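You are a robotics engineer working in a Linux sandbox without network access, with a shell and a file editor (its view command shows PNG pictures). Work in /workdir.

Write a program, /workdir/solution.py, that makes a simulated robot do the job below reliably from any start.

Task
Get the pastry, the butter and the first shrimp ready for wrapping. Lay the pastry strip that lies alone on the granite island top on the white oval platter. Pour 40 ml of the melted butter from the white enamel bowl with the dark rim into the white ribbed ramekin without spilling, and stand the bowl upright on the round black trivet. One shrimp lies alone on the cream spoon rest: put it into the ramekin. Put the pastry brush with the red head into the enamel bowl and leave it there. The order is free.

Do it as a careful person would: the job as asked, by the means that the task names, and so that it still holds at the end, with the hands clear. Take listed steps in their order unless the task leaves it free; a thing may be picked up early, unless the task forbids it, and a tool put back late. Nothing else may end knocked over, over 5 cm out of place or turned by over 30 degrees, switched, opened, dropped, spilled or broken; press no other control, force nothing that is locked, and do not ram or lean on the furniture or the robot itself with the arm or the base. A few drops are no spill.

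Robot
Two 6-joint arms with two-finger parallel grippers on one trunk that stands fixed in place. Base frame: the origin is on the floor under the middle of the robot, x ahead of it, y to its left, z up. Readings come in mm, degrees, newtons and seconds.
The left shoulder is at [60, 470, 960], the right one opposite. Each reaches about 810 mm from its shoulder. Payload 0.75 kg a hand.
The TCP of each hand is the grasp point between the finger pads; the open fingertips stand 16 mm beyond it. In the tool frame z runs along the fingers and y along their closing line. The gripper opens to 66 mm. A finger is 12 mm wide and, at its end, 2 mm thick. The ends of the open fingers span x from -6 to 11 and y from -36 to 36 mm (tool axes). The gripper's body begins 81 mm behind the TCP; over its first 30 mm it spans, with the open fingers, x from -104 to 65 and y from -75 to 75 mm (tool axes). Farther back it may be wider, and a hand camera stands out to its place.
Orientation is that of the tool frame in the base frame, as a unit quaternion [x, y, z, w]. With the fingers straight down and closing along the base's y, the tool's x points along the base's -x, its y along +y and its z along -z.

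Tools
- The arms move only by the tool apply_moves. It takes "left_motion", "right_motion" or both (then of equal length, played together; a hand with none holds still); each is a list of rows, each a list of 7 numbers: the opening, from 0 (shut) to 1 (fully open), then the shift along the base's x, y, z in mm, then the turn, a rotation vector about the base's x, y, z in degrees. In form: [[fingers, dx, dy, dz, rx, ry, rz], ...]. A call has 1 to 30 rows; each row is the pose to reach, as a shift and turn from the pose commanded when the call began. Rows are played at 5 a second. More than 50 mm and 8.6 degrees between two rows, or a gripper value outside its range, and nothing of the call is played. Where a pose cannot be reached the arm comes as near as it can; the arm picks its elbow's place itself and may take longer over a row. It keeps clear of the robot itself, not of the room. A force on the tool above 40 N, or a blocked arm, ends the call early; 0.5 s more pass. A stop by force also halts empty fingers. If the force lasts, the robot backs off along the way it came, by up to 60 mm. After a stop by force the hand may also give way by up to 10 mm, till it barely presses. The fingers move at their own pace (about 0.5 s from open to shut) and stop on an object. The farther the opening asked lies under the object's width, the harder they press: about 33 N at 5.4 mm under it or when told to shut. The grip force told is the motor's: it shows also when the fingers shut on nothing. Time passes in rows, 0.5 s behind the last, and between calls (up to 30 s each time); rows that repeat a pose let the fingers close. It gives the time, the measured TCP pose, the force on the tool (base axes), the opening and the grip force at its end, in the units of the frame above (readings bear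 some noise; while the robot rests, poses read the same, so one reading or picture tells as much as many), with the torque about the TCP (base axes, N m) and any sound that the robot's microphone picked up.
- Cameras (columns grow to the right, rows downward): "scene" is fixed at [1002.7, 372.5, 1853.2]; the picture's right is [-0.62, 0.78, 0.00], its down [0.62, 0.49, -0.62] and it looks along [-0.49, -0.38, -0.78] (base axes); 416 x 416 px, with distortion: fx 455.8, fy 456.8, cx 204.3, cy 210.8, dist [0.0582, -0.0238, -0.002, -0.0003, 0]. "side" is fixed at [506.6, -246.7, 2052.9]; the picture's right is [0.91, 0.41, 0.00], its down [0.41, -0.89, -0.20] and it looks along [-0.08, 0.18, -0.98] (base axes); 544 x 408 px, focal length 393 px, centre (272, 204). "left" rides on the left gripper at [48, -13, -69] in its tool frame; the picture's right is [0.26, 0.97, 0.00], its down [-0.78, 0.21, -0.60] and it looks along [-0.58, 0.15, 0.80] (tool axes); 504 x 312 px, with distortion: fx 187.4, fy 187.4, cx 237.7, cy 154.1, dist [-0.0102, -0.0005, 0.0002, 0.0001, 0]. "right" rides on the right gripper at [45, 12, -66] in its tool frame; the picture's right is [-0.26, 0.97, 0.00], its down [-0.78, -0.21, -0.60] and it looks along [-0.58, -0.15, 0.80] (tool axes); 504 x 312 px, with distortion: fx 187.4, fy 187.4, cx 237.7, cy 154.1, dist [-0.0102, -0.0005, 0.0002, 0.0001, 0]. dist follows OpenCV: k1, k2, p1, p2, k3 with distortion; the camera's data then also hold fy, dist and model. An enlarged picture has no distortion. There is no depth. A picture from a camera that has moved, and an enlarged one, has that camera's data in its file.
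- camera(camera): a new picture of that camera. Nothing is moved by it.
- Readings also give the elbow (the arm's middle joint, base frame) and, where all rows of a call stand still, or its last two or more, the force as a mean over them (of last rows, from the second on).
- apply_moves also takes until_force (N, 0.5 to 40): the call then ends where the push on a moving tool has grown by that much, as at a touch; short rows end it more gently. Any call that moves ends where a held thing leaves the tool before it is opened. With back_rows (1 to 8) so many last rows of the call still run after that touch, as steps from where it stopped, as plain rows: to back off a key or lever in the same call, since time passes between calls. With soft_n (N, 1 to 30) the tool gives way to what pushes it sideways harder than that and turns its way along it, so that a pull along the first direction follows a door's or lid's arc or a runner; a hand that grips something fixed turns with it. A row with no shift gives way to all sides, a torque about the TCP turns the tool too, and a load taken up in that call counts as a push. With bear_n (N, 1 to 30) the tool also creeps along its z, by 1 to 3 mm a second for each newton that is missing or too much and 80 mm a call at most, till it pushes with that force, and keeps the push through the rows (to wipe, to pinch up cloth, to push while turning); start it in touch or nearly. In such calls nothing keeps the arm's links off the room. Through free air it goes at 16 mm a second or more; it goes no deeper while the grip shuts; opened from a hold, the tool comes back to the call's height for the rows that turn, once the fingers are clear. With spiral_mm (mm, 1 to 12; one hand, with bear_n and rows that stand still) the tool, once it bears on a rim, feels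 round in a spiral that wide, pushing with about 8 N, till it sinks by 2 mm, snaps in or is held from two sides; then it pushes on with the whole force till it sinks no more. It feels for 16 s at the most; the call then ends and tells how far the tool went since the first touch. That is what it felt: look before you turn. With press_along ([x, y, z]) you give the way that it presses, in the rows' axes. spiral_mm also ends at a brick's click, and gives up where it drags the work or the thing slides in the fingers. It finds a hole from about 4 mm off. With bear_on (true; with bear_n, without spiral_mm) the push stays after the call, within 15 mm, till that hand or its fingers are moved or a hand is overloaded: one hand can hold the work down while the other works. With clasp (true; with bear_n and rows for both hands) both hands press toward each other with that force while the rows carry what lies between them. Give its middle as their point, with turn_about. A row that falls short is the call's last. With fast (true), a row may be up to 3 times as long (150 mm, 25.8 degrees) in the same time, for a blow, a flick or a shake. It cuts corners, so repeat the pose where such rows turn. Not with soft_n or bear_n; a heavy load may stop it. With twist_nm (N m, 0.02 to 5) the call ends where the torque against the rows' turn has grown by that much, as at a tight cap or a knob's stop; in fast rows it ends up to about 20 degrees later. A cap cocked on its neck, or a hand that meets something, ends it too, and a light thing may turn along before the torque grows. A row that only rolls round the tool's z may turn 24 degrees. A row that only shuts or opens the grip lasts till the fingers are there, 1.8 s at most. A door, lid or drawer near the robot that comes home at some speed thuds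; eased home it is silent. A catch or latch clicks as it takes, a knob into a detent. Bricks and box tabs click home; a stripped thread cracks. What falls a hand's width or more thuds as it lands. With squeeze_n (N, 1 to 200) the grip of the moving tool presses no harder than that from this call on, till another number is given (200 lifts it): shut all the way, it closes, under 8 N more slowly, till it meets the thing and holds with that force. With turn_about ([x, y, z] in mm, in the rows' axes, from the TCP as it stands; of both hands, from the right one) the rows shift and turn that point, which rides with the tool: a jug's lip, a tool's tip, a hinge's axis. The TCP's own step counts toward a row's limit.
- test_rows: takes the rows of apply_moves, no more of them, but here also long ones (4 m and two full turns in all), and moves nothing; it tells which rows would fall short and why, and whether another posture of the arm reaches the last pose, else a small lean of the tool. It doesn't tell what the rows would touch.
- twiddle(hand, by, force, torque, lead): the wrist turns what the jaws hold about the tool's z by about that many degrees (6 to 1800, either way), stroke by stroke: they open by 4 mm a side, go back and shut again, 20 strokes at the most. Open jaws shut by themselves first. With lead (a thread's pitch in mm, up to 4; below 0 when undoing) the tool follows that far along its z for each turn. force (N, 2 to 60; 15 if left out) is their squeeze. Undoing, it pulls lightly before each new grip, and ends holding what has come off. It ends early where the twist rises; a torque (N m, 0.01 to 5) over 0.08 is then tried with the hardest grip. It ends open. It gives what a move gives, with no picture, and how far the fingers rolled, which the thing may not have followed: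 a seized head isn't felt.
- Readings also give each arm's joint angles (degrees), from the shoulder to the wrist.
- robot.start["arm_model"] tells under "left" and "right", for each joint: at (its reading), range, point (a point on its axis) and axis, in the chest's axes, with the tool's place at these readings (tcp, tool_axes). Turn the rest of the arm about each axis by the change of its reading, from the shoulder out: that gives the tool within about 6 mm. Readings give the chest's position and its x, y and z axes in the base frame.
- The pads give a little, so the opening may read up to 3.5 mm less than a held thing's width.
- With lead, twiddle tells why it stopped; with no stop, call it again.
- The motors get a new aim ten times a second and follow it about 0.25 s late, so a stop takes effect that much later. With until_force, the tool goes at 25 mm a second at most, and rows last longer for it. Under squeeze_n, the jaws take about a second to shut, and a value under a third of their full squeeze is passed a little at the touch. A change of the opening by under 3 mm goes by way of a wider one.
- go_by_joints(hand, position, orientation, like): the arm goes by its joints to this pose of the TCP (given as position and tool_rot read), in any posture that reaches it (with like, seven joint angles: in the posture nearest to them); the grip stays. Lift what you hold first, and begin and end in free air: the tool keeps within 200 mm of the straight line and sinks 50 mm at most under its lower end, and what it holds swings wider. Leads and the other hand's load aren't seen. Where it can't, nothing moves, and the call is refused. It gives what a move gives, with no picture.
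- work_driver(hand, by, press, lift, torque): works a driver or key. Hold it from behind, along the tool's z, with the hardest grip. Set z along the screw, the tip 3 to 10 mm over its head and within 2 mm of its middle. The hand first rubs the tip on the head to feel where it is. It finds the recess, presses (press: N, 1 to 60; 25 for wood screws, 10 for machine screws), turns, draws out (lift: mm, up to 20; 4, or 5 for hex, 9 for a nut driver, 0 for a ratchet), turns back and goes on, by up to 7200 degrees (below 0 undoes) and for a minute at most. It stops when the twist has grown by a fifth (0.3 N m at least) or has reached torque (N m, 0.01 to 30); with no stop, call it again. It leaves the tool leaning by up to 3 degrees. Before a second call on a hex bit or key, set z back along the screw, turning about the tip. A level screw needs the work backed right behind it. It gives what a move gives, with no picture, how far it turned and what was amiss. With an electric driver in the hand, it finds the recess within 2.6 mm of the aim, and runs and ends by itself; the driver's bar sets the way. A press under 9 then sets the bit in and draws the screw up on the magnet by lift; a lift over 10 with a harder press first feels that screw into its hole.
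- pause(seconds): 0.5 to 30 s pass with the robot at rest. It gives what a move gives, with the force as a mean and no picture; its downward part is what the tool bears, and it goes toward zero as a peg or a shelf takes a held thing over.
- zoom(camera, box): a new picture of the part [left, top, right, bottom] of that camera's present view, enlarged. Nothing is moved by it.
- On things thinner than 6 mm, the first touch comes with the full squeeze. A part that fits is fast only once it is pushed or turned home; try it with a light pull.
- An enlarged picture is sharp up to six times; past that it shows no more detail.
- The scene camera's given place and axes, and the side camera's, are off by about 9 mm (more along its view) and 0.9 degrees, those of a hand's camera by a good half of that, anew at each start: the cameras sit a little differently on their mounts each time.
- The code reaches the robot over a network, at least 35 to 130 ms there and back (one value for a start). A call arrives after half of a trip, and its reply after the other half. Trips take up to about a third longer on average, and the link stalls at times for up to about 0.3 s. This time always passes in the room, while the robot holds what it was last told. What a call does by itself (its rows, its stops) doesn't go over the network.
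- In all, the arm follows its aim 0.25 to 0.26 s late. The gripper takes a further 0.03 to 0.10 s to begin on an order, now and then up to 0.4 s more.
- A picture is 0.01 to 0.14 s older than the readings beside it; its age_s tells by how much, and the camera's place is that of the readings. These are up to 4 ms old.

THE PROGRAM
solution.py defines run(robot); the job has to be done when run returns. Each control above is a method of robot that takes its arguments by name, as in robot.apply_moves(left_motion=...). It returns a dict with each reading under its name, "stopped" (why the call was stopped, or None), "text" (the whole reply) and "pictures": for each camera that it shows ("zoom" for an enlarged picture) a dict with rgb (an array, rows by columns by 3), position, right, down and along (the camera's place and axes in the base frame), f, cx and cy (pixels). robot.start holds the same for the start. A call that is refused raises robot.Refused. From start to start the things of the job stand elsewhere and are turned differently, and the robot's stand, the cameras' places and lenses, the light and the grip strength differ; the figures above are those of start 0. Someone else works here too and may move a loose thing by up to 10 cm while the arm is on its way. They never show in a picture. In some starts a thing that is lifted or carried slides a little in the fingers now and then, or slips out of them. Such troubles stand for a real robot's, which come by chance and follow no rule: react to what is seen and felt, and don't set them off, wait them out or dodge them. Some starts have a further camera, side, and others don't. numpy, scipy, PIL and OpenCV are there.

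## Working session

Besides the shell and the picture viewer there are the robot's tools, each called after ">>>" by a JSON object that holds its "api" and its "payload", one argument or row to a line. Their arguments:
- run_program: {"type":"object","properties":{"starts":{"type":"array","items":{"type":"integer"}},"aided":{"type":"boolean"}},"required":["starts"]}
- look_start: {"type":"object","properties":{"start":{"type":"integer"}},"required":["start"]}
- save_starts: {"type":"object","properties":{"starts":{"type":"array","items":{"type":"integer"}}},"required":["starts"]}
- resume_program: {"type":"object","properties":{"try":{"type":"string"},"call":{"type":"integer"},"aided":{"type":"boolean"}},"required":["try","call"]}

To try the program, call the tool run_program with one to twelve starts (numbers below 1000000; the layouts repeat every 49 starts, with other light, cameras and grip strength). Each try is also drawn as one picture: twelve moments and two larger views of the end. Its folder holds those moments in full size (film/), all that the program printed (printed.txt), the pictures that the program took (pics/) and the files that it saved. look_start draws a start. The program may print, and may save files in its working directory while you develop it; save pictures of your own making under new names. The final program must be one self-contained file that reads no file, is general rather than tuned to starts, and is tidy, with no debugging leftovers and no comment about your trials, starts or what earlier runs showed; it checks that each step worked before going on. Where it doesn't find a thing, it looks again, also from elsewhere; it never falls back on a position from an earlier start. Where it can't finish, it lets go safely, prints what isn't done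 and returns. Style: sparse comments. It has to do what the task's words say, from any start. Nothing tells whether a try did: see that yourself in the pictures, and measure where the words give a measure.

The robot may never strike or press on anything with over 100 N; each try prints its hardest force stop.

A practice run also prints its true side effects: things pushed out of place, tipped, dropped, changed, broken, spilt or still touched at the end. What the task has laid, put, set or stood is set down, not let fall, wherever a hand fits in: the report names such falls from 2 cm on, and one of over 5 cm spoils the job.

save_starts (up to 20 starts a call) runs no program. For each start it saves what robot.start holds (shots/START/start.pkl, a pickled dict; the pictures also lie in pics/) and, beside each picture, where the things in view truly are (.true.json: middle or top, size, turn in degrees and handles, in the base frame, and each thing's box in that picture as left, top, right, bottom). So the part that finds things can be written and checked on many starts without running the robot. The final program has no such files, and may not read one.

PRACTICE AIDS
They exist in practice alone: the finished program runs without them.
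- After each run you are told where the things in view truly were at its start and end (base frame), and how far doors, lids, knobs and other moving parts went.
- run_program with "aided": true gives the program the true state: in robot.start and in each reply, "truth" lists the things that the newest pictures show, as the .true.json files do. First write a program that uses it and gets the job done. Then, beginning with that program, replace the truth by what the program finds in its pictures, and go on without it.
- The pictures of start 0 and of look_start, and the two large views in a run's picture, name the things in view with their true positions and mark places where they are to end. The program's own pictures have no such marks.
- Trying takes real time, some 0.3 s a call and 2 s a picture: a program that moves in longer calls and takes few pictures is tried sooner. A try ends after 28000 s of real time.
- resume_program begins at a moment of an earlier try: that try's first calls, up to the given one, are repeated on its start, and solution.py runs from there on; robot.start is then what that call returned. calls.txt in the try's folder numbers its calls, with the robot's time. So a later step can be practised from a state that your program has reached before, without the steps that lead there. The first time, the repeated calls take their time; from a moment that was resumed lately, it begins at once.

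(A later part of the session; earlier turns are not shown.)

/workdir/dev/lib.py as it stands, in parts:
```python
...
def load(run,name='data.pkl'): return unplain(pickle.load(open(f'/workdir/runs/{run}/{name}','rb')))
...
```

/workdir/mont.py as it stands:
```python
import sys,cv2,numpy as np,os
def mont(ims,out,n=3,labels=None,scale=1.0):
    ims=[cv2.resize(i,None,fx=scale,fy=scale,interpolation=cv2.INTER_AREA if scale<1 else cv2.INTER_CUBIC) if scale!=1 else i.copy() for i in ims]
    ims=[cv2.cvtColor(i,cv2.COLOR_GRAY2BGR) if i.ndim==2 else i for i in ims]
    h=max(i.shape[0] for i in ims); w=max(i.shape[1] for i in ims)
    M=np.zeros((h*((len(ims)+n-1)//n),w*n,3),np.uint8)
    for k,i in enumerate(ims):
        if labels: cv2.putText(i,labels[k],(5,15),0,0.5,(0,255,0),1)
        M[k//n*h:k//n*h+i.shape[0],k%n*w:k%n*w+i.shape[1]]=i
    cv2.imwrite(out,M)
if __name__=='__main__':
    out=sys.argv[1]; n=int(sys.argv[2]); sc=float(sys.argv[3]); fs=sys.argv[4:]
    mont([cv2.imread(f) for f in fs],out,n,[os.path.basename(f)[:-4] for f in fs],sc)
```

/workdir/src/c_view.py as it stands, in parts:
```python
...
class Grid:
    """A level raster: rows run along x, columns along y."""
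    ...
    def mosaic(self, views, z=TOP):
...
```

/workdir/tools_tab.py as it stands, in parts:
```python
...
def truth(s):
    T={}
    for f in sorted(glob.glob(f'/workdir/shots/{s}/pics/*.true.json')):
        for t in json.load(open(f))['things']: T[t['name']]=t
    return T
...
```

View /tmp/m.png

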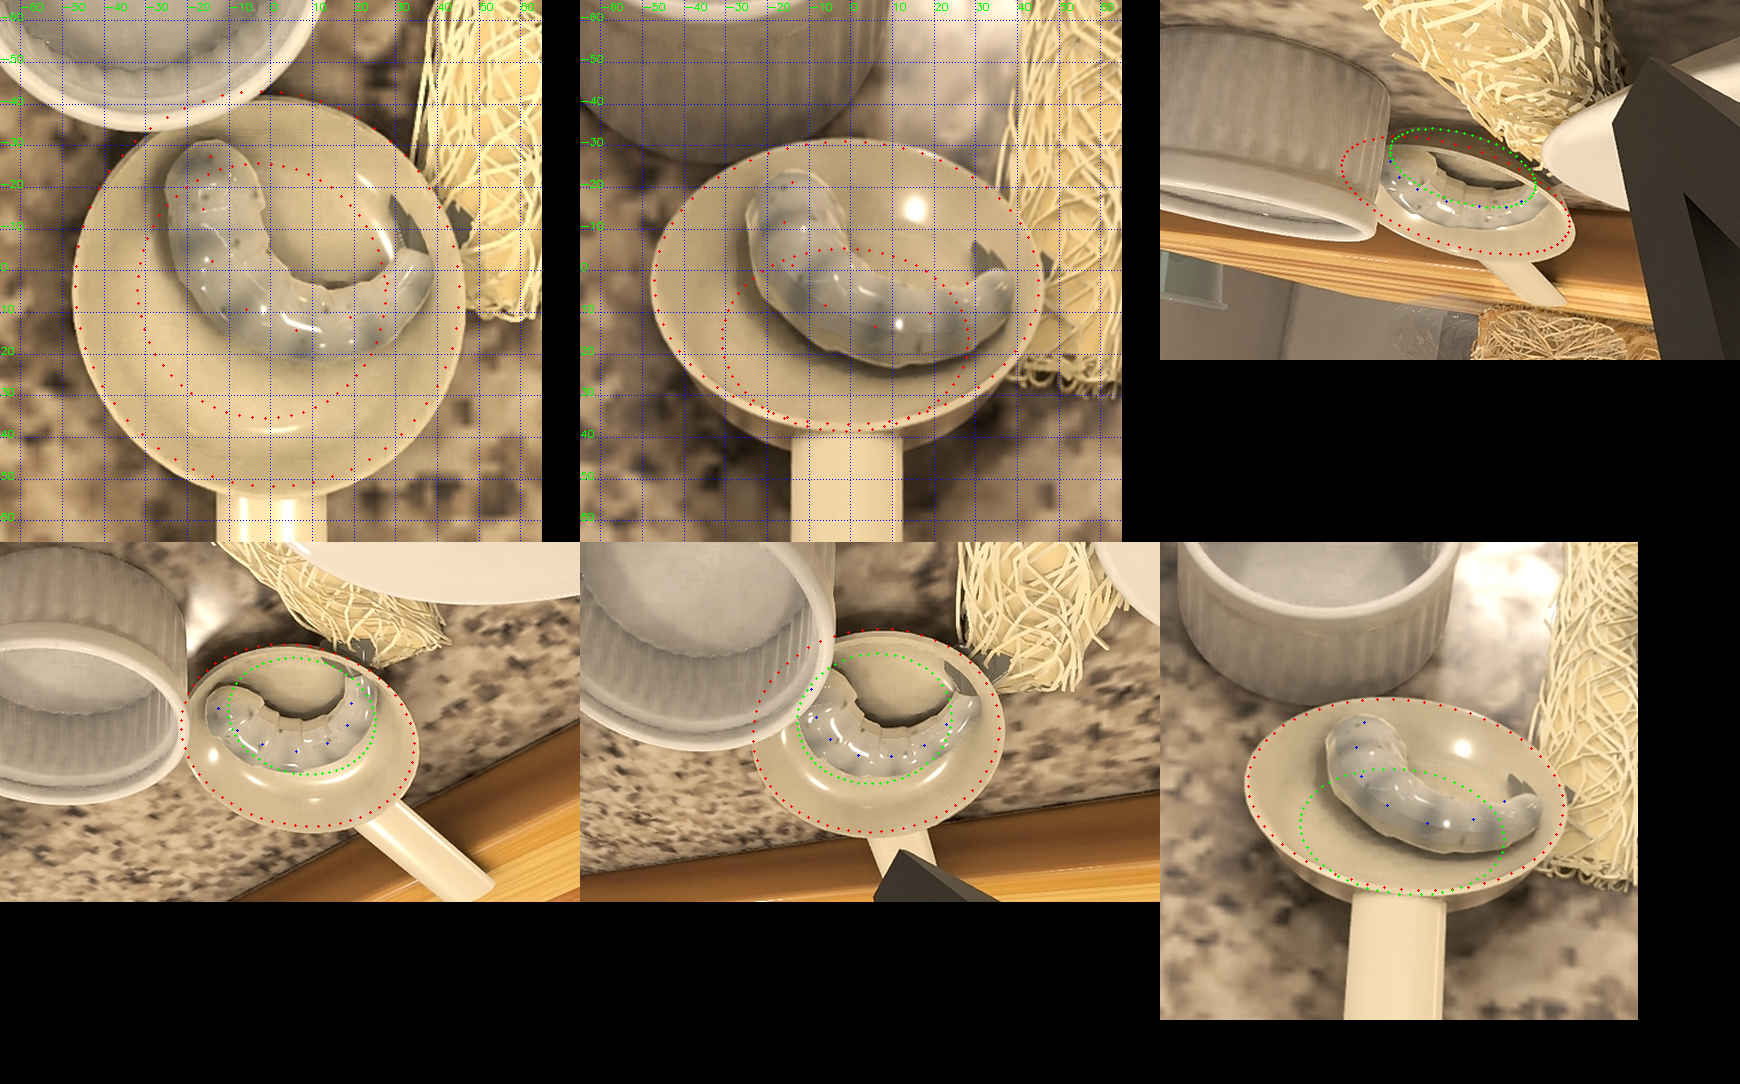

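```bash
cd /workdir && ls && wc -l src/*.py && cat src/a_head.py src/b_kin.py
```

```text
dev
mont.py
pics
runs
shots
solution.py
src
start0
tools_mont.py
tools_tab.py
   84 src/a_head.py
   42 src/b_kin.py
  191 src/c_view.py
   67 src/f_rig.py
  384 total
"""Lays the pastry on the platter, pours the butter, puts shrimp and brush in their places.

Units are mm and degrees, in the base frame. Poses are 4 x 4 matrices.
"""
import itertools

import cv2
import numpy as np
from scipy.optimize import least_squares
from scipy.spatial.transform import Rotation

HANDS = ("left", "right")
TOP = 914.0  # height of the island top
UP = np.array([0.0, 0.0, 1.0])


class Failed(Exception):
    """A step that cannot be completed."""


def unit(v):
    return v / np.linalg.norm(v, axis=-1, keepdims=True)


def heading(angle):
    a = np.radians(angle)
    return np.stack([np.cos(a), np.sin(a), 0 * a], -1)


def bearing(v):
    return np.degrees(np.arctan2(v[..., 1], v[..., 0]))


def wrap(angle):
    return (angle + 180) % 360 - 180


def spin(axis, angle):
    """Rotation matrices about a base axis, for any array of angles."""
    a = np.radians(np.asarray(angle, float))
    i, j = (axis + 1) % 3, (axis + 2) % 3
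    R = np.zeros(a.shape + (3, 3))
    R[..., axis, axis] = 1
    R[..., i, i] = R[..., j, j] = np.cos(a)
    R[..., j, i], R[..., i, j] = np.sin(a), -np.sin(a)
    return R


def turn(vector):
    return Rotation.from_rotvec(vector, degrees=True).as_matrix()


def turn_between(R0, R1):
    return Rotation.from_matrix(R1 @ np.swapaxes(R0, -1, -2)).as_rotvec(degrees=True)


def pose(p, R=np.eye(3)):
    p = np.asarray(p, float)
    T = np.zeros(np.broadcast_shapes(p.shape[:-1], R.shape[:-2]) + (4, 4))
    T[..., :3, :3], T[..., :3, 3], T[..., 3, 3] = R, p, 1
    return T


def nudge(x):
    return pose(x[:3], turn(x[3:]))


def shifted(T, v):
    return pose(v) @ T


def carry(T, points):
    return points @ np.swapaxes(T[..., :3, :3], -1, -2) + T[..., None, :3, 3]


def blend(T0, T1, steps):
    s = np.asarray(steps, float)[:, None]
    return pose(T0[:3, 3] + s * (T1[:3, 3] - T0[:3, 3]),
                turn(s * turn_between(T0[:3, :3], T1[:3, :3])) @ T0[:3, :3])


def attitude(azimuth, lean, roll=0.0):
    """Fingers leaning from straight down toward the azimuth, then rolled about themselves."""
    return spin(2, azimuth) @ spin(1, 180 - np.asarray(lean, float)) @ spin(2, roll)


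# ---------------------------------------------------------------- kinematics

SHOULDER = {"left": np.array([60.0, 470, 960]), "right": np.array([60.0, -470, 960])}
MIRROR = {"left": np.array([-1, 1, 1, -1, 1, -1]), "right": np.ones(6)}
UPPER, FORE, WRIST, CRANK = 305.85, 300.0, 200.0, 11.23
JOINT_LOW = np.array([-170, -100, 19, -165, 12, -168])
JOINT_HIGH = np.array([170, 68.5, 170, 165, 123, 168])


def skeleton(hand, q):
    """Elbow, wrist and tool pose at the joint angles q."""
    q = np.asarray(q, float)
    base = spin(2, q[..., 0])
    fore = base @ spin(1, q[..., 1] + q[..., 2])
    R = fore @ spin(2, q[..., 3]) @ spin(1, q[..., 4]) @ spin(2, q[..., 5])
    elbow = SHOULDER[hand] + UPPER * (base @ spin(1, q[..., 1] + CRANK))[..., 2]
    wrist = elbow + FORE * fore[..., 2]
    return elbow, wrist, pose(wrist + WRIST * R[..., 2], R)


def forward(hand, q):
    return skeleton(hand, q)[2]


def inverse(hand, T):
    """Elbow-up joint angles; a pose out of reach gives a straight elbow."""
    w = T[..., :3, 3] - WRIST * T[..., :3, 2] - SHOULDER[hand]
    span = np.linalg.norm(w, axis=-1)
    bend = np.arccos(np.clip((span ** 2 - UPPER ** 2 - FORE ** 2) / (2 * UPPER * FORE), -1, 1))
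    tilt = np.arccos(w[..., 2] / span) - np.arctan2(FORE * np.sin(bend), UPPER + FORE * np.cos(bend))
    q = [bearing(w), np.degrees(tilt) - CRANK, np.degrees(bend) + CRANK]
    M = np.swapaxes(spin(2, q[0]) @ spin(1, q[1] + q[2]), -1, -2) @ T[..., :3, :3]
    q += [np.degrees(np.arctan2(M[..., 1, 2], M[..., 0, 2])),
          np.degrees(np.arccos(np.clip(M[..., 2, 2], -1, 1))),
          np.degrees(np.arctan2(M[..., 2, 1], -M[..., 2, 0]))]
    return np.stack(q, -1)


def joint_room(q):
    return np.minimum(q - JOINT_LOW, JOINT_HIGH - q).min(-1)
```

```bash
cd /workdir && cat src/c_view.py src/f_rig.py dev/lib.py dev/x1.py
```

```text
# ---------------------------------------------------------------- pictures

class View:
    """A picture with its camera; T is the camera's pose (right, down, along)."""

    def __init__(self, picture, name):
        self.name, self.rgb = name, np.ascontiguousarray(picture["rgb"])
        u, _, vt = np.linalg.svd(np.array([picture[k] for k in ("right", "down", "along")], float).T)
        self.told = pose(picture["position"], u @ vt)
        self.T = self.told
        self.f = np.array([picture["f"], picture.get("fy", picture["f"])], float)
        self.centre = np.array([picture["cx"], picture["cy"]], float) - 0.5
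        self.dist = np.array(picture.get("dist", np.zeros(5)), float)
        self.size = np.array(self.rgb.shape[1::-1])
        self.q = None

    @property
    def eye(self):
        return self.T[:3, 3]

    def rays(self, points):
        d = (points - self.eye) @ self.T[:3, :3]
        return d[..., :2] / np.maximum(d[..., 2:], 1e-3)

    def project(self, points):
        n = np.clip(self.rays(points), -3, 3)
        x, y = n[..., 0], n[..., 1]
        k1, k2, p1, p2, k3 = self.dist
        r = np.minimum(x * x + y * y, 3)
        return self.centre + self.f * np.stack([x * k + 2 * p1 * x * y + p2 * (r + 2 * x * x),
                                                y * k + 2 * p2 * x * y + p1 * (r + 2 * y * y)], -1)

    def sample(self, points, image=None):
        """The picture's values at a grid of points, and which of them it shows."""
        u = self.project(points).astype(np.float32)
        inside = ((u > 1) & (u < self.size - 2)).all(-1)
        return cv2.remap(self.rgb if image is None else image, u[..., 0], u[..., 1], cv2.INTER_LINEAR), inside

    def pixel_size(self, points):
        return ((points - self.eye) @ self.T[:3, 2]) / self.f[0]


def on_plane(T, rays, z=TOP):
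    d = np.c_[rays, np.ones(len(rays))] @ T[:3, :3].T
    return T[:3, 3] + d * ((z - T[2, 3]) / d[:, 2])[:, None]


class Grid:
    """A level raster: rows run along x, columns along y."""

    def __init__(self, low, high, step):
        self.low, self.step = np.array(low[:2], float), step
        self.xy = np.stack(np.meshgrid(np.arange(low[0], high[0], step), np.arange(low[1], high[1], step),
                                       indexing="ij"), -1)
        self.shape = self.xy.shape[:2]

    def at(self, z):
        return np.dstack([self.xy, np.full(self.shape, z)])

    def place(self, cells, z=TOP):
        xy = self.low + self.step * np.asarray(cells, float)
        return np.concatenate([xy, np.full(xy.shape[:-1] + (1,), z)], -1)

    def mosaic(self, views, z=TOP):
        image, shown = np.zeros(self.shape + (3,), np.uint8), np.zeros(self.shape, bool)
        points = self.at(z)
        for view in views:
            part, inside = view.sample(points)
            image[inside] = part[inside]
            shown |= inside
        return image, shown


def blur(image, sigma):
    return cv2.GaussianBlur(np.asarray(image, np.float32), (0, 0), sigma)


def disc(radius):
    return cv2.getStructuringElement(cv2.MORPH_ELLIPSE, (2 * int(radius) + 1,) * 2)


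# ---------------------------------------------------------------- calibration on the granite's pattern

ISLAND = Grid((200, -750), (860, 620), 1.5)


def speckle(image, shown):
    grey, weight = np.log(image.mean(2) + 12) * shown, shown.astype(np.float32)
    fine, coarse = (blur(grey, s) / np.maximum(blur(weight, s), 1e-3) for s in (1, 5))
    return (fine - coarse) * weight


def peak_offset(a, b, c):
    return (a - c) / (2 * (a - 2 * b + c) - 1e-9)


def match_patches(a, shown_a, b, shown_b, reach, spacing, tolerance, half=11):
    """Pairs of places on the top that show the same patch of stone in two rasters."""
    whole = cv2.erode(shown_a.astype(np.uint8), np.ones((2 * half + 1,) * 2, np.uint8), borderValue=0)
    pairs = []
    for i, j in np.argwhere((whole & shown_b)[::spacing, ::spacing]) * spacing:
        patch = a[i - half:i + half + 1, j - half:j + half + 1]
        weak, strong = np.linalg.eigvalsh(np.cov(np.reshape(np.gradient(patch), (2, -1))))
        if patch.std() < 0.03 or weak < 0.15 * strong:
            continue
        i0, j0 = max(0, i - half - reach), max(0, j - half - reach)
        fit = cv2.matchTemplate(b[i0:i + half + reach + 1, j0:j + half + reach + 1], patch, cv2.TM_CCOEFF_NORMED)
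        y, x = np.unravel_index(fit.argmax(), fit.shape)
        if fit[y, x] > 0.6 and 0 < y < fit.shape[0] - 1 and 0 < x < fit.shape[1] - 1:
            pairs.append([[i, j], [i0 + half + y + peak_offset(*fit[y - 1:y + 2, x]),
                                   j0 + half + x + peak_offset(*fit[y, x - 1:x + 2])]])
    if len(pairs) < 15:
        return None
    here, there = ISLAND.place(pairs).transpose(1, 0, 2)
    mask = cv2.findHomography(here[:, :2], there[:, :2], cv2.RANSAC, tolerance, maxIters=4000)[1]
    if mask is None or mask.sum() < 15:
        return None
    return here[mask.ravel() > 0], there[mask.ravel() > 0]


def tie(views, chart, reference, rough):
    """Rays of one camera and of the reference camera that meet on the top."""
    view = views[0]
    for reach, spacing, tolerance in [(50, 14, 4.0), (5, 12, 1.5)] if rough else [(5, 12, 1.0)]:
        image, shown = ISLAND.mosaic(views)
        points = ISLAND.at(TOP)
        slant = np.linalg.norm(points - view.eye, axis=-1) / (view.eye[2] - TOP)
        shown &= view.pixel_size(points) * slant < 4.5
        pairs = match_patches(speckle(image, shown), shown, *chart, reach, spacing, tolerance)
        if pairs is None:
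            return None
        rays, start = view.rays(pairs[0]), view.T

        def misfit(x):
            return np.r_[(on_plane(start @ nudge(x), rays) - pairs[1])[:, :2].ravel(), x / 20]

        moved = start @ nudge(least_squares(misfit, np.zeros(6), loss="soft_l1").x)
        for each in views:
            each.T = moved
    keep = np.linspace(0, len(rays) - 1, min(len(rays), 50 if view.q is not None else 200)).astype(int)
    return view, rays[keep], reference.rays(pairs[1])[keep]


class Calibration:
    """The joints' zero errors and the errors of every camera's mount."""

    def __init__(self, fixed):
        self.mount = {name: np.zeros(6) for name in (*fixed, *HANDS)}
        self.zero = {hand: np.zeros(6) for hand in HANDS}

    def correction(self, hand, q):
        """Turns a pose as read at the joint angles q into the true one."""
        return forward(hand, q + self.zero[hand]) @ np.linalg.inv(forward(hand, q))

    def camera_pose(self, view):
        T = view.told @ nudge(self.mount[view.name])
        return T if view.q is None else self.correction(view.name, view.q) @ T

    def fit(self, fixed, shots):
        """fixed: the tiles of each fixed camera; shots: pictures of the hands' cameras."""
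        names = sorted(fixed, key=lambda name: -unit(fixed[name][0].eye - [500, 0, TOP])[2])
        tiles = fixed[names[0]]
        others = [fixed[name] for name in names[1:]] + [[shot] for shot in shots]
        arrays = list(self.mount.values()) + list(self.zero.values())
        spread = np.concatenate([[7, 7, 7, .6, .6, .6]] * len(fixed) + [[4, 4, 4, .35, .35, .35]] * 2
                                + [[.7, .4, .5, 2.5, 2, 2.5]] * 2)

        def assign(x):
            for array, values in zip(arrays, x.reshape(-1, 6)):
                array[:] = values

        def misfit(x):
            assign(x)
            reference, parts = self.camera_pose(tiles[0]), [x / spread]
            for view, rays, known in ties:
                T, spots = self.camera_pose(view), on_plane(reference, known)
                d = (spots - T[:3, 3]) @ T[:3, :3]
                parts.append(((d[:, :2] / d[:, 2:] - rays) / (0.0005 if view.q is None else 0.004)).ravel())
            return np.concatenate(parts)

        for rough in (True, False):
            image, shown = ISLAND.mosaic(tiles)
            chart = speckle(image, shown), shown
            ties = [t for t in (tie(views, chart, tiles[0], rough) for views in others) if t]
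            assign(least_squares(misfit, np.concatenate(arrays), loss="soft_l1", f_scale=2, x_scale=spread).x)
            for view in itertools.chain(tiles, *others):
                view.T = self.camera_pose(view)
        return {hand: sum(t[0].name == hand for t in ties) for hand in HANDS}


# ---------------------------------------------------------------- motion

class Rig:
    """The robot, with its commanded poses tracked and its readings corrected."""

    def __init__(self, robot):
        self.robot = robot
        self.fixed = {name: View(picture, name) for name, picture in robot.start["pictures"].items()
                      if name not in HANDS}
        self.calibration = Calibration(self.fixed)
        self.opening = {hand: 1.0 for hand in HANDS}
        self.read(robot.start)
        self.aim = dict(self.q)
        self.commanded = dict(self.told)

    def read(self, reply):
        self.reply = reply
        self.q = {h: np.delete(reply[h + "_joint angles"], 2) * MIRROR[h] for h in HANDS}
        self.told = {h: pose(reply[h + "_position"], Rotation.from_quat(reply[h + "_tool_rot"]).as_matrix())
                     for h in HANDS}

    def tool(self, hand):
        return self.calibration.correction(hand, self.q[hand]) @ self.told[hand]

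    def width(self, hand):
        return self.reply[hand + "_gripper_width"]

    def jump(self, hand, q):
        T = forward(hand, q)
        self.read(self.robot.go_by_joints(hand=hand, position=T[:3, 3].tolist(),
                                          orientation=Rotation.from_matrix(T[:3, :3]).as_quat().tolist(),
                                          like=np.insert(q * MIRROR[hand], 2, 0).tolist()))
        self.aim[hand], self.commanded[hand] = np.array(q, float), T

    def play(self, aims, **options):
        """Plays one row for each set of commanded joint angles."""
        count = max(len(a) for a in aims.values())
        for first in range(0, count, 20):
            motions, ends = {}, {}
            for hand, q in aims.items():
                q = np.asarray(q)[np.minimum(np.arange(first, min(first + 20, count)), len(q) - 1)]
                T, T0 = forward(hand, q), self.commanded[hand]
                motions[hand + "_motion"] = np.c_[np.full(len(T), self.opening[hand]), T[:, :3, 3] - T0[:3, 3],
                                                  turn_between(T0[:3, :3], T[:, :3, :3])].tolist()
                ends[hand] = q[-1], T[-1]
            self.read(self.robot.apply_moves(**motions, **options))
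            for hand, (q, T) in ends.items():
                self.aim[hand], self.commanded[hand] = q, T

    def rows(self, hand, q0, q1, step=40, swing=8):
        for n in itertools.count(1):
            q = q0 + np.linspace(0, 1, n + 1)[:, None] * (q1 - q0)
            T = forward(hand, q)
            if (np.linalg.norm(np.diff(T[:, :3, 3], axis=0), axis=1).max() < step and
                    np.linalg.norm(turn_between(T[:-1, :3, :3], T[1:, :3, :3]), axis=1).max() < swing):
                return q[1:]

    def snap(self, name, box=None):
        if box is None:
            view = View(self.robot.camera(camera=name)["pictures"][name], name)
        else:
            view = View(self.robot.zoom(camera=name, box=[int(v) for v in box])["pictures"]["zoom"], name)
        view.q = self.q.get(name)
        view.T = self.calibration.camera_pose(view)
        return view
import glob,sys,pickle,time,os
sys.path.insert(0,'/workdir')
from mont import mont
for _f in sorted(glob.glob('/workdir/src/[a-y]_*.py')): exec(compile(open(_f).read(),_f,'exec'))
np.set_printoptions(linewidth=200,suppress=True,precision=2)
def qof(rd,h): return np.delete(rd[h+'_joint angles'],2)*MIRROR[h]
def told(rd,h): return pose(rd[h+'_position'],Rotation.from_quat(rd[h+'_tool_rot']).as_matrix())
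def unplain(o):
    if isinstance(o,dict):
        if '_view' in o:
            v=View.__new__(View); v.__dict__.update(o); return v
        return {k:unplain(v) for k,v in o.items()}
    if isinstance(o,list): return [unplain(v) for v in o]
    return o
def load(run,name='data.pkl'): return unplain(pickle.load(open(f'/workdir/runs/{run}/{name}','rb')))
def gridpic(v,c,half,z,res=0.25,step=10,marks=()):
    g=Grid(np.array(c[:2])-half,np.array(c[:2])+half,res); im=g.mosaic(v if isinstance(v,list) else [v],z)[0][:,:,::-1].copy()
    hx,hy=np.broadcast_to(half,2)
    for t in range(-300,301,step):
        i=int((t+hx)/res); j=int((t+hy)/res)
        if 0<=i<im.shape[0]: im[i,::3]=(255,0,0); cv2.putText(im,str(t),(0,i),0,0.35,(0,255,0))
        if 0<=j<im.shape[1]: im[::3,j]=(255,0,0); cv2.putText(im,str(t),(j,10),0,0.35,(0,255,0))
    for m in marks:
        for p in np.atleast_2d(m):
            s=on_plane((v[0] if isinstance(v,list) else v).T,(v[0] if isinstance(v,list) else v).rays(p[None]),z)[0]; cv2.circle(im,(int((s[1]-g.low[1])/res),int((s[0]-g.low[0])/res)),1,(0,0,255),-1)
    return im
def over(v,pts,k=1.0,gam=0.8):
    im=cv2.resize((255*(v.rgb[:,:,::-1]/255.)**gam).astype(np.uint8),None,fx=k,fy=k,interpolation=cv2.INTER_CUBIC)
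    for n,P in enumerate(pts):
        for u in v.project(np.atleast_2d(P)):
            if abs(u).max()<1e4: cv2.circle(im,(int((u[0]+.5)*k),int((u[1]+.5)*k)),1,[(0,0,255),(0,255,0),(255,0,0),(255,0,255),(0,255,255)][n%5],-1)
    return im

import pickle,time
def tiles(rig,cam,mmpx=1.3):
    v=rig.fixed[cam]
    g=Grid((250,-660),(781,521),20).at(TOP).reshape(-1,3)
    u=v.project(g); u=u[((u>0)&(u<v.size)).all(1)]
    k=np.clip(v.pixel_size(np.array([520,-50,TOP]))/mmpx,1,6)
    lo,hi=u.min(0),u.max(0); n=np.ceil((hi-lo)/v.size*k).astype(int); out=[]
    for ij in np.ndindex(*n):
        a=lo+(hi-lo)/n*ij; b=a+(hi-lo)/n
        if ((u>=a)&(u<=b)).all(1).sum()<15: continue
        out.append(rig.snap(cam,[*np.maximum(a-2,0),*np.minimum(b+2,v.size)]))
    return out
def run(robot):
    t0=time.time()
    rig=Rig(robot); D={'truth':robot.start['truth'],'log':[],'views':{},'shots':[]}
    TR={t['name']:np.array(t['centre']) for t in D['truth']}
    def log(tag,hs):
        for h in hs: D['log'].append((tag,h,rig.aim[h].copy(),rig.q[h].copy(),rig.told[h],rig.reply['t'],rig.reply[h+'_ft_force'],rig.reply[h+'_moment']))
    def go(qs,tag='',hold=0,**kw):
        rig.play({h:np.r_[rig.rows(h,rig.aim[h],np.array(q,float),**kw),np.tile(q,(hold,1))] for h,q in qs.items()}); log(tag,qs)
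        if rig.reply['stopped'] or 'out of reach' in rig.reply['text']: print(tag,rig.reply['stopped'],[l for l in rig.reply['text'].split('\n') if 'reach' in l])
    def pause(s,hs): rig.read(robot.pause(seconds=s)); log('pause',hs)
    def both(q): return {'right':np.array(q,float),'left':np.array(q,float)*MIRROR['left']}
    def look(cam,X,half):
        if cam in HANDS:
            v=View(robot.start['pictures'][cam],cam); T0=pose(robot.start[cam+'_position'],Rotation.from_quat(robot.start[cam+'_tool_rot']).as_matrix())
            v.told=rig.told[cam]@np.linalg.inv(T0)@v.told; v.q=rig.q[cam]
        else: v=rig.fixed[cam]
        v.T=rig.calibration.camera_pose(v); u=v.project(np.array(X,float)); r=half/v.pixel_size(np.array(X,float))
        if r<0 or (u<0).any() or (u>v.size).any(): return None
        return rig.snap(cam,[*np.maximum(u-r,0),*np.minimum(u+r,v.size)])
    for h,q in both([-20,-15,90,0,100,0]).items():
        rig.jump(h,q); print(h,rig.reply['t'],rig.q[h]-q); log('jump',[h])
    fixed={c:tiles(rig,c) for c in rig.fixed}
    for P,lean,yaw,roll in [((420,-460,1120),0,0,0),((470,-400,1080),25,60,70),((520,-300,1100),15,0,110),((640,-250,1110),45,0,150),((560,-420,1090),30,-50,0),((380,-330,1090),5,0,-70),((450,-190,1110),10,0,-20)]:
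        q=inverse('right',pose(P,attitude(bearing(np.array(P)-SHOULDER['right'])+yaw,lean,roll)))
        go(both(q),'cal',hold=1)
        for h in HANDS: D['shots'].append(rig.snap(h))
    print(rig.calibration.fit(fixed,D['shots']),rig.calibration.mount,rig.calibration.zero,rig.reply['t'],time.time()-t0)
    D['fixed']=fixed
    def at(h,P,lean,roll=0,yaw=0):
        q=inverse(h,pose(P,attitude(bearing(np.array(P)-SHOULDER[h])+yaw,lean,roll)))
        if joint_room(q)<0: print('bad',h,P,lean,roll,q)
        return q-rig.calibration.zero[h]
    def objs(cam,tag,names):
        for n,half in names:
            v=look(cam,TR[n],half)
            if v: D['views'].setdefault(n,[]).append(v)
    B,RM,S,K,PL,BR=('white enamel bowl',100),('ramekin',60),('peeled shrimp',70),('kataifi pastry strip',130),('serving platter',170),('pastry brush',120)
    objs('right','',[B,RM,S]); objs('left','',[RM,S,K,PL])
    go({'right':at('right',[480,-330,1120],20),'left':at('left',[480,180,1120],20)})
    go({'right':at('right',[400,-290,990],45),'left':at('left',[420,130,990],45)},hold=2)
    objs('right','',[B,RM,BR]); objs('left','',[RM,S,K,PL])
    go({'right':at('right',[480,-330,1120],20),'left':at('left',[480,180,1120],20)})
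    go({'right':at('right',[520,-370,1120],10),'left':at('left',[510,40,1070],35)},hold=2)
    objs('right','',[B,BR]); objs('left','',[RM,S])
    go({'left':both([-20,-15,90,0,100,0])['left'],'right':at('right',[700,-330,1120],50,-165)},hold=2)
    for c in rig.fixed: objs(c,'',[B,RM,S,K,PL])
    D['grip']=[]
    for lean,P,rolls in((70,[760,-330,1100],range(-160,161,40)),(35,[620,-380,1080],range(140,-141,-70))):
        for roll in rolls:
            go({'right':at('right',P,lean,roll)},'roll',hold=1)
            T=rig.tool('right'); D['grip'].append((T,rig.width('right'),look('side',T[:3,3]-70*T[:3,2],125)))
    P=np.array([680,-350,1100.])
    for d in [[0,0,0],[0,0,-40],[0,0,-40],[0,0,-5],[0,0,-2],[0,0,5],[0,0,5],[0,0,5],[0,0,5],[0,0,10],[0,0,20],[0,3,0],[0,3,0],[0,-3,0],[0,-3,0],[0,-3,0],[5,0,0],[10,0,0],[-5,0,0],[-10,0,0],[60,0,0],[0,0,-40],[10,0,0],[10,0,0],[-10,0,0],[-30,0,0],[0,0,50]]:
        P=P+d; go({'right':at('right',P,48)},'step')
        if np.abs(d).max()>=20: pause(0.5,['right']); pause(1.0,['right'])
    D['cal']=(rig.calibration.mount,rig.calibration.zero)
    def plain(o):
        if isinstance(o,View): return dict(o.__dict__,_view=1)
        if isinstance(o,dict): return {k:plain(v) for k,v in o.items()}
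        if isinstance(o,(list,tuple)): return [plain(v) for v in o]
        return o
    pickle.dump(plain(D),open('data.pkl','wb')); print(rig.reply['t'],time.time()-t0)
```

View /workdir/start0/pics/000_scene.png

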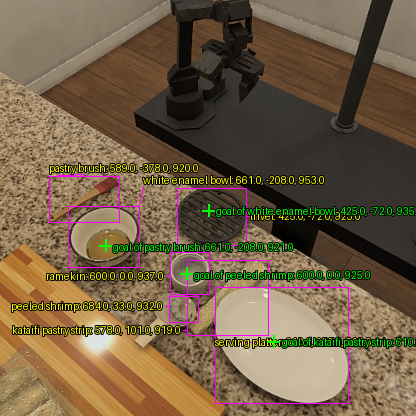

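```bash
cd /workdir && cat tools_tab.py && python3 -c "
from tools_tab import truth
import json
t=truth(5)
print(type(t))
for k in (t.values() if isinstance(t,dict) else t): print(k)
" | cut -c1-700; ls runs; ls dev; ls runs/008_start5 runs/008_start5/pics | head -100
```

```text
import json,glob,pickle,numpy as np
def truth(s):
    T={}
    for f in sorted(glob.glob(f'/workdir/shots/{s}/pics/*.true.json')):
        for t in json.load(open(f))['things']: T[t['name']]=t
    return T
if __name__=='__main__':
  for s in range(60):
    T=truth(s); d=pickle.load(open(f'shots/{s}/start.pkl','rb'))
    o=f'{s:2d} '+('S ' if 'side' in d['pictures'] else '- ')
    for n in ['kataifi pastry strip','serving platter','white enamel bowl','ramekin','trivet','peeled shrimp','pastry brush']:
        t=T.get(n)
        if t is None: o+=' None'; continue
        o+=' |'+' '.join(f'{v:4.0f}' for v in t['centre'])+(f" y{t['yaw']:4.0f}" if 'yaw' in t and n in('serving platter','pastry brush') else '')
    print(o, set(T)-set(['kataifi pastry strip','serving platter','white enamel bowl','ramekin','trivet','peeled shrimp','pastry brush']) or '')
<class 'dict'>
{'name': 'kataifi pastry strip', 'centre': [528.0, 101.0, 919.0], 'corners': [[635.0, 102.0, 916.0], [429.0, 129.0, 915.0], [414.0, 113.0, 918.0], [630.0, 70.0, 914.0]], 'top_z': 927.0, 'box': [183, 74, 215, 186]}
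{'name': 'serving platter', 'centre': [560.0, 250.0, 928.0], 'size': [300.0, 207.0, 28.0], 'yaw': -90.0, 'tilt': 0, 'foot_top_z': [914.0, 942.0], 'box': [57, 64, 198, 163]}
{'name': 'white enamel bowl', 'centre': [540.0, -150.0, 953.0], 'size': [160.0, 156.0, 78.0], 'yaw': -90.0, 'tilt': 0, 'foot_top_z': [914.0, 992.0], 'box': [278, 78, 360, 160]}
{'name': 'ramekin', 'centre': [550.0, 0.0, 937.0], 'size': [90.0, 88.0, 46.0], 'yaw': -90.0, 'tilt': 0, 'foot_top_z': [914.0, 960.0], 'box': [224, 95, 267, 140]}
{'name': 'trivet', 'centre': [380.0, -6.0, 923.0], 'size': [180.0, 180.0, 18.0], 'yaw': 174.0, 'tilt': 0, 'foot_top_z': [914.0, 932.0], 'box': [206, 157, 292, 242]}
{'name': 'peeled shrimp', 'centre': [634.0, 33.0, 932.0], 'corners': [[654.0, 47.0, 938.0], [633.0, 67.0, 932.0], [606.0, 16.0, 922.0], [627.0, 9.0, 933.0]], 'top_z': 943.0, 'box': [208, 68, 243, 94]}
{'name': 'pastry brush', 'centre': [639.0, -382.0, 920.0], 'size': [206.0, 36.0, 11.0], 'yaw': 97.0, 'tilt': 0, 'foot_top_z': [914.0, 925.0], 'handles': [[643.0, -421.0, 919.0]], 'box': [378, 68, 478, 92]}
004_start3
005_start1
006_start1
007_start3
007_start5
007_start8
008_start5
008_start8
base.py
lib.py
t1.py
t10.py
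t2.py
t3.py
t4.py
t5.py
t6.py
t7.py
t8.py
t9.py
v0.py
x1.py
runs/008_start5:
calls.txt
data.pkl
film
film.png
pics
printed.txt
solution.py

runs/008_start5/pics:
000_left.json
000_left.png
000_right.json
000_right.png
000_scene.json
000_scene.png
000_side.json
000_side.png
003_zoom.json
003_zoom.png
004_zoom.json
004_zoom.png
005_zoom.json
005_zoom.png
007_zoom.json
007_zoom.png
008_zoom.json
008_zoom.png
010_left.json
010_left.png
011_right.json
011_right.png
013_left.json
013_left.png
014_right.json
014_right.png
017_left.json
017_left.png
018_right.json
018_right.png
020_left.json
020_left.png
021_right.json
021_right.png
024_left.json
024_left.png
025_right.json
025_right.png
027_left.json
027_left.png
028_right.json
028_right.png
031_left.json
031_left.png
032_right.json
032_right.png
033_zoom.json
033_zoom.png
035_zoom.json
035_zoom.png
036_zoom.json
036_zoom.png
037_zoom.json
037_zoom.png
038_zoom.json
038_zoom.png
039_zoom.json
039_zoom.png
040_zoom.json
040_zoom.png
043_zoom.json
043_zoom.png
044_zoom.json
044_zoom.png
045_zoom.json
045_zoom.png
046_zoom.json
046_zoom.png
047_zoom.json
047_zoom.png
049_zoom.json
049_zoom.png
050_zoom.json
050_zoom.png
053_zoom.json
053_zoom.png
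054_zoom.json
054_zoom.png
055_zoom.json
055_zoom.png
056_zoom.json
056_zoom.png
060_zoom.json
060_zoom.png
061_zoom.json
061_zoom.png
062_zoom.json
062_zoom.png
063_zoom.json
063_zoom.png
```

```bash
cd /workdir && cat > dev/v1.py <<'E'
from lib import *
D=load('008_start5')
print(D['fixed'].keys(),[len(v) for v in D['fixed'].values()])
g=Grid((250,-620),(800,420),0.8)
im=g.mosaic(D['fixed']['side'],930)[0]
cv2.imwrite('/tmp/a.png',im[::-1,::-1,::-1])
E
cd dev && python3 v1.py
```

```text
dict_keys(['scene', 'side']) [3, 2]
```

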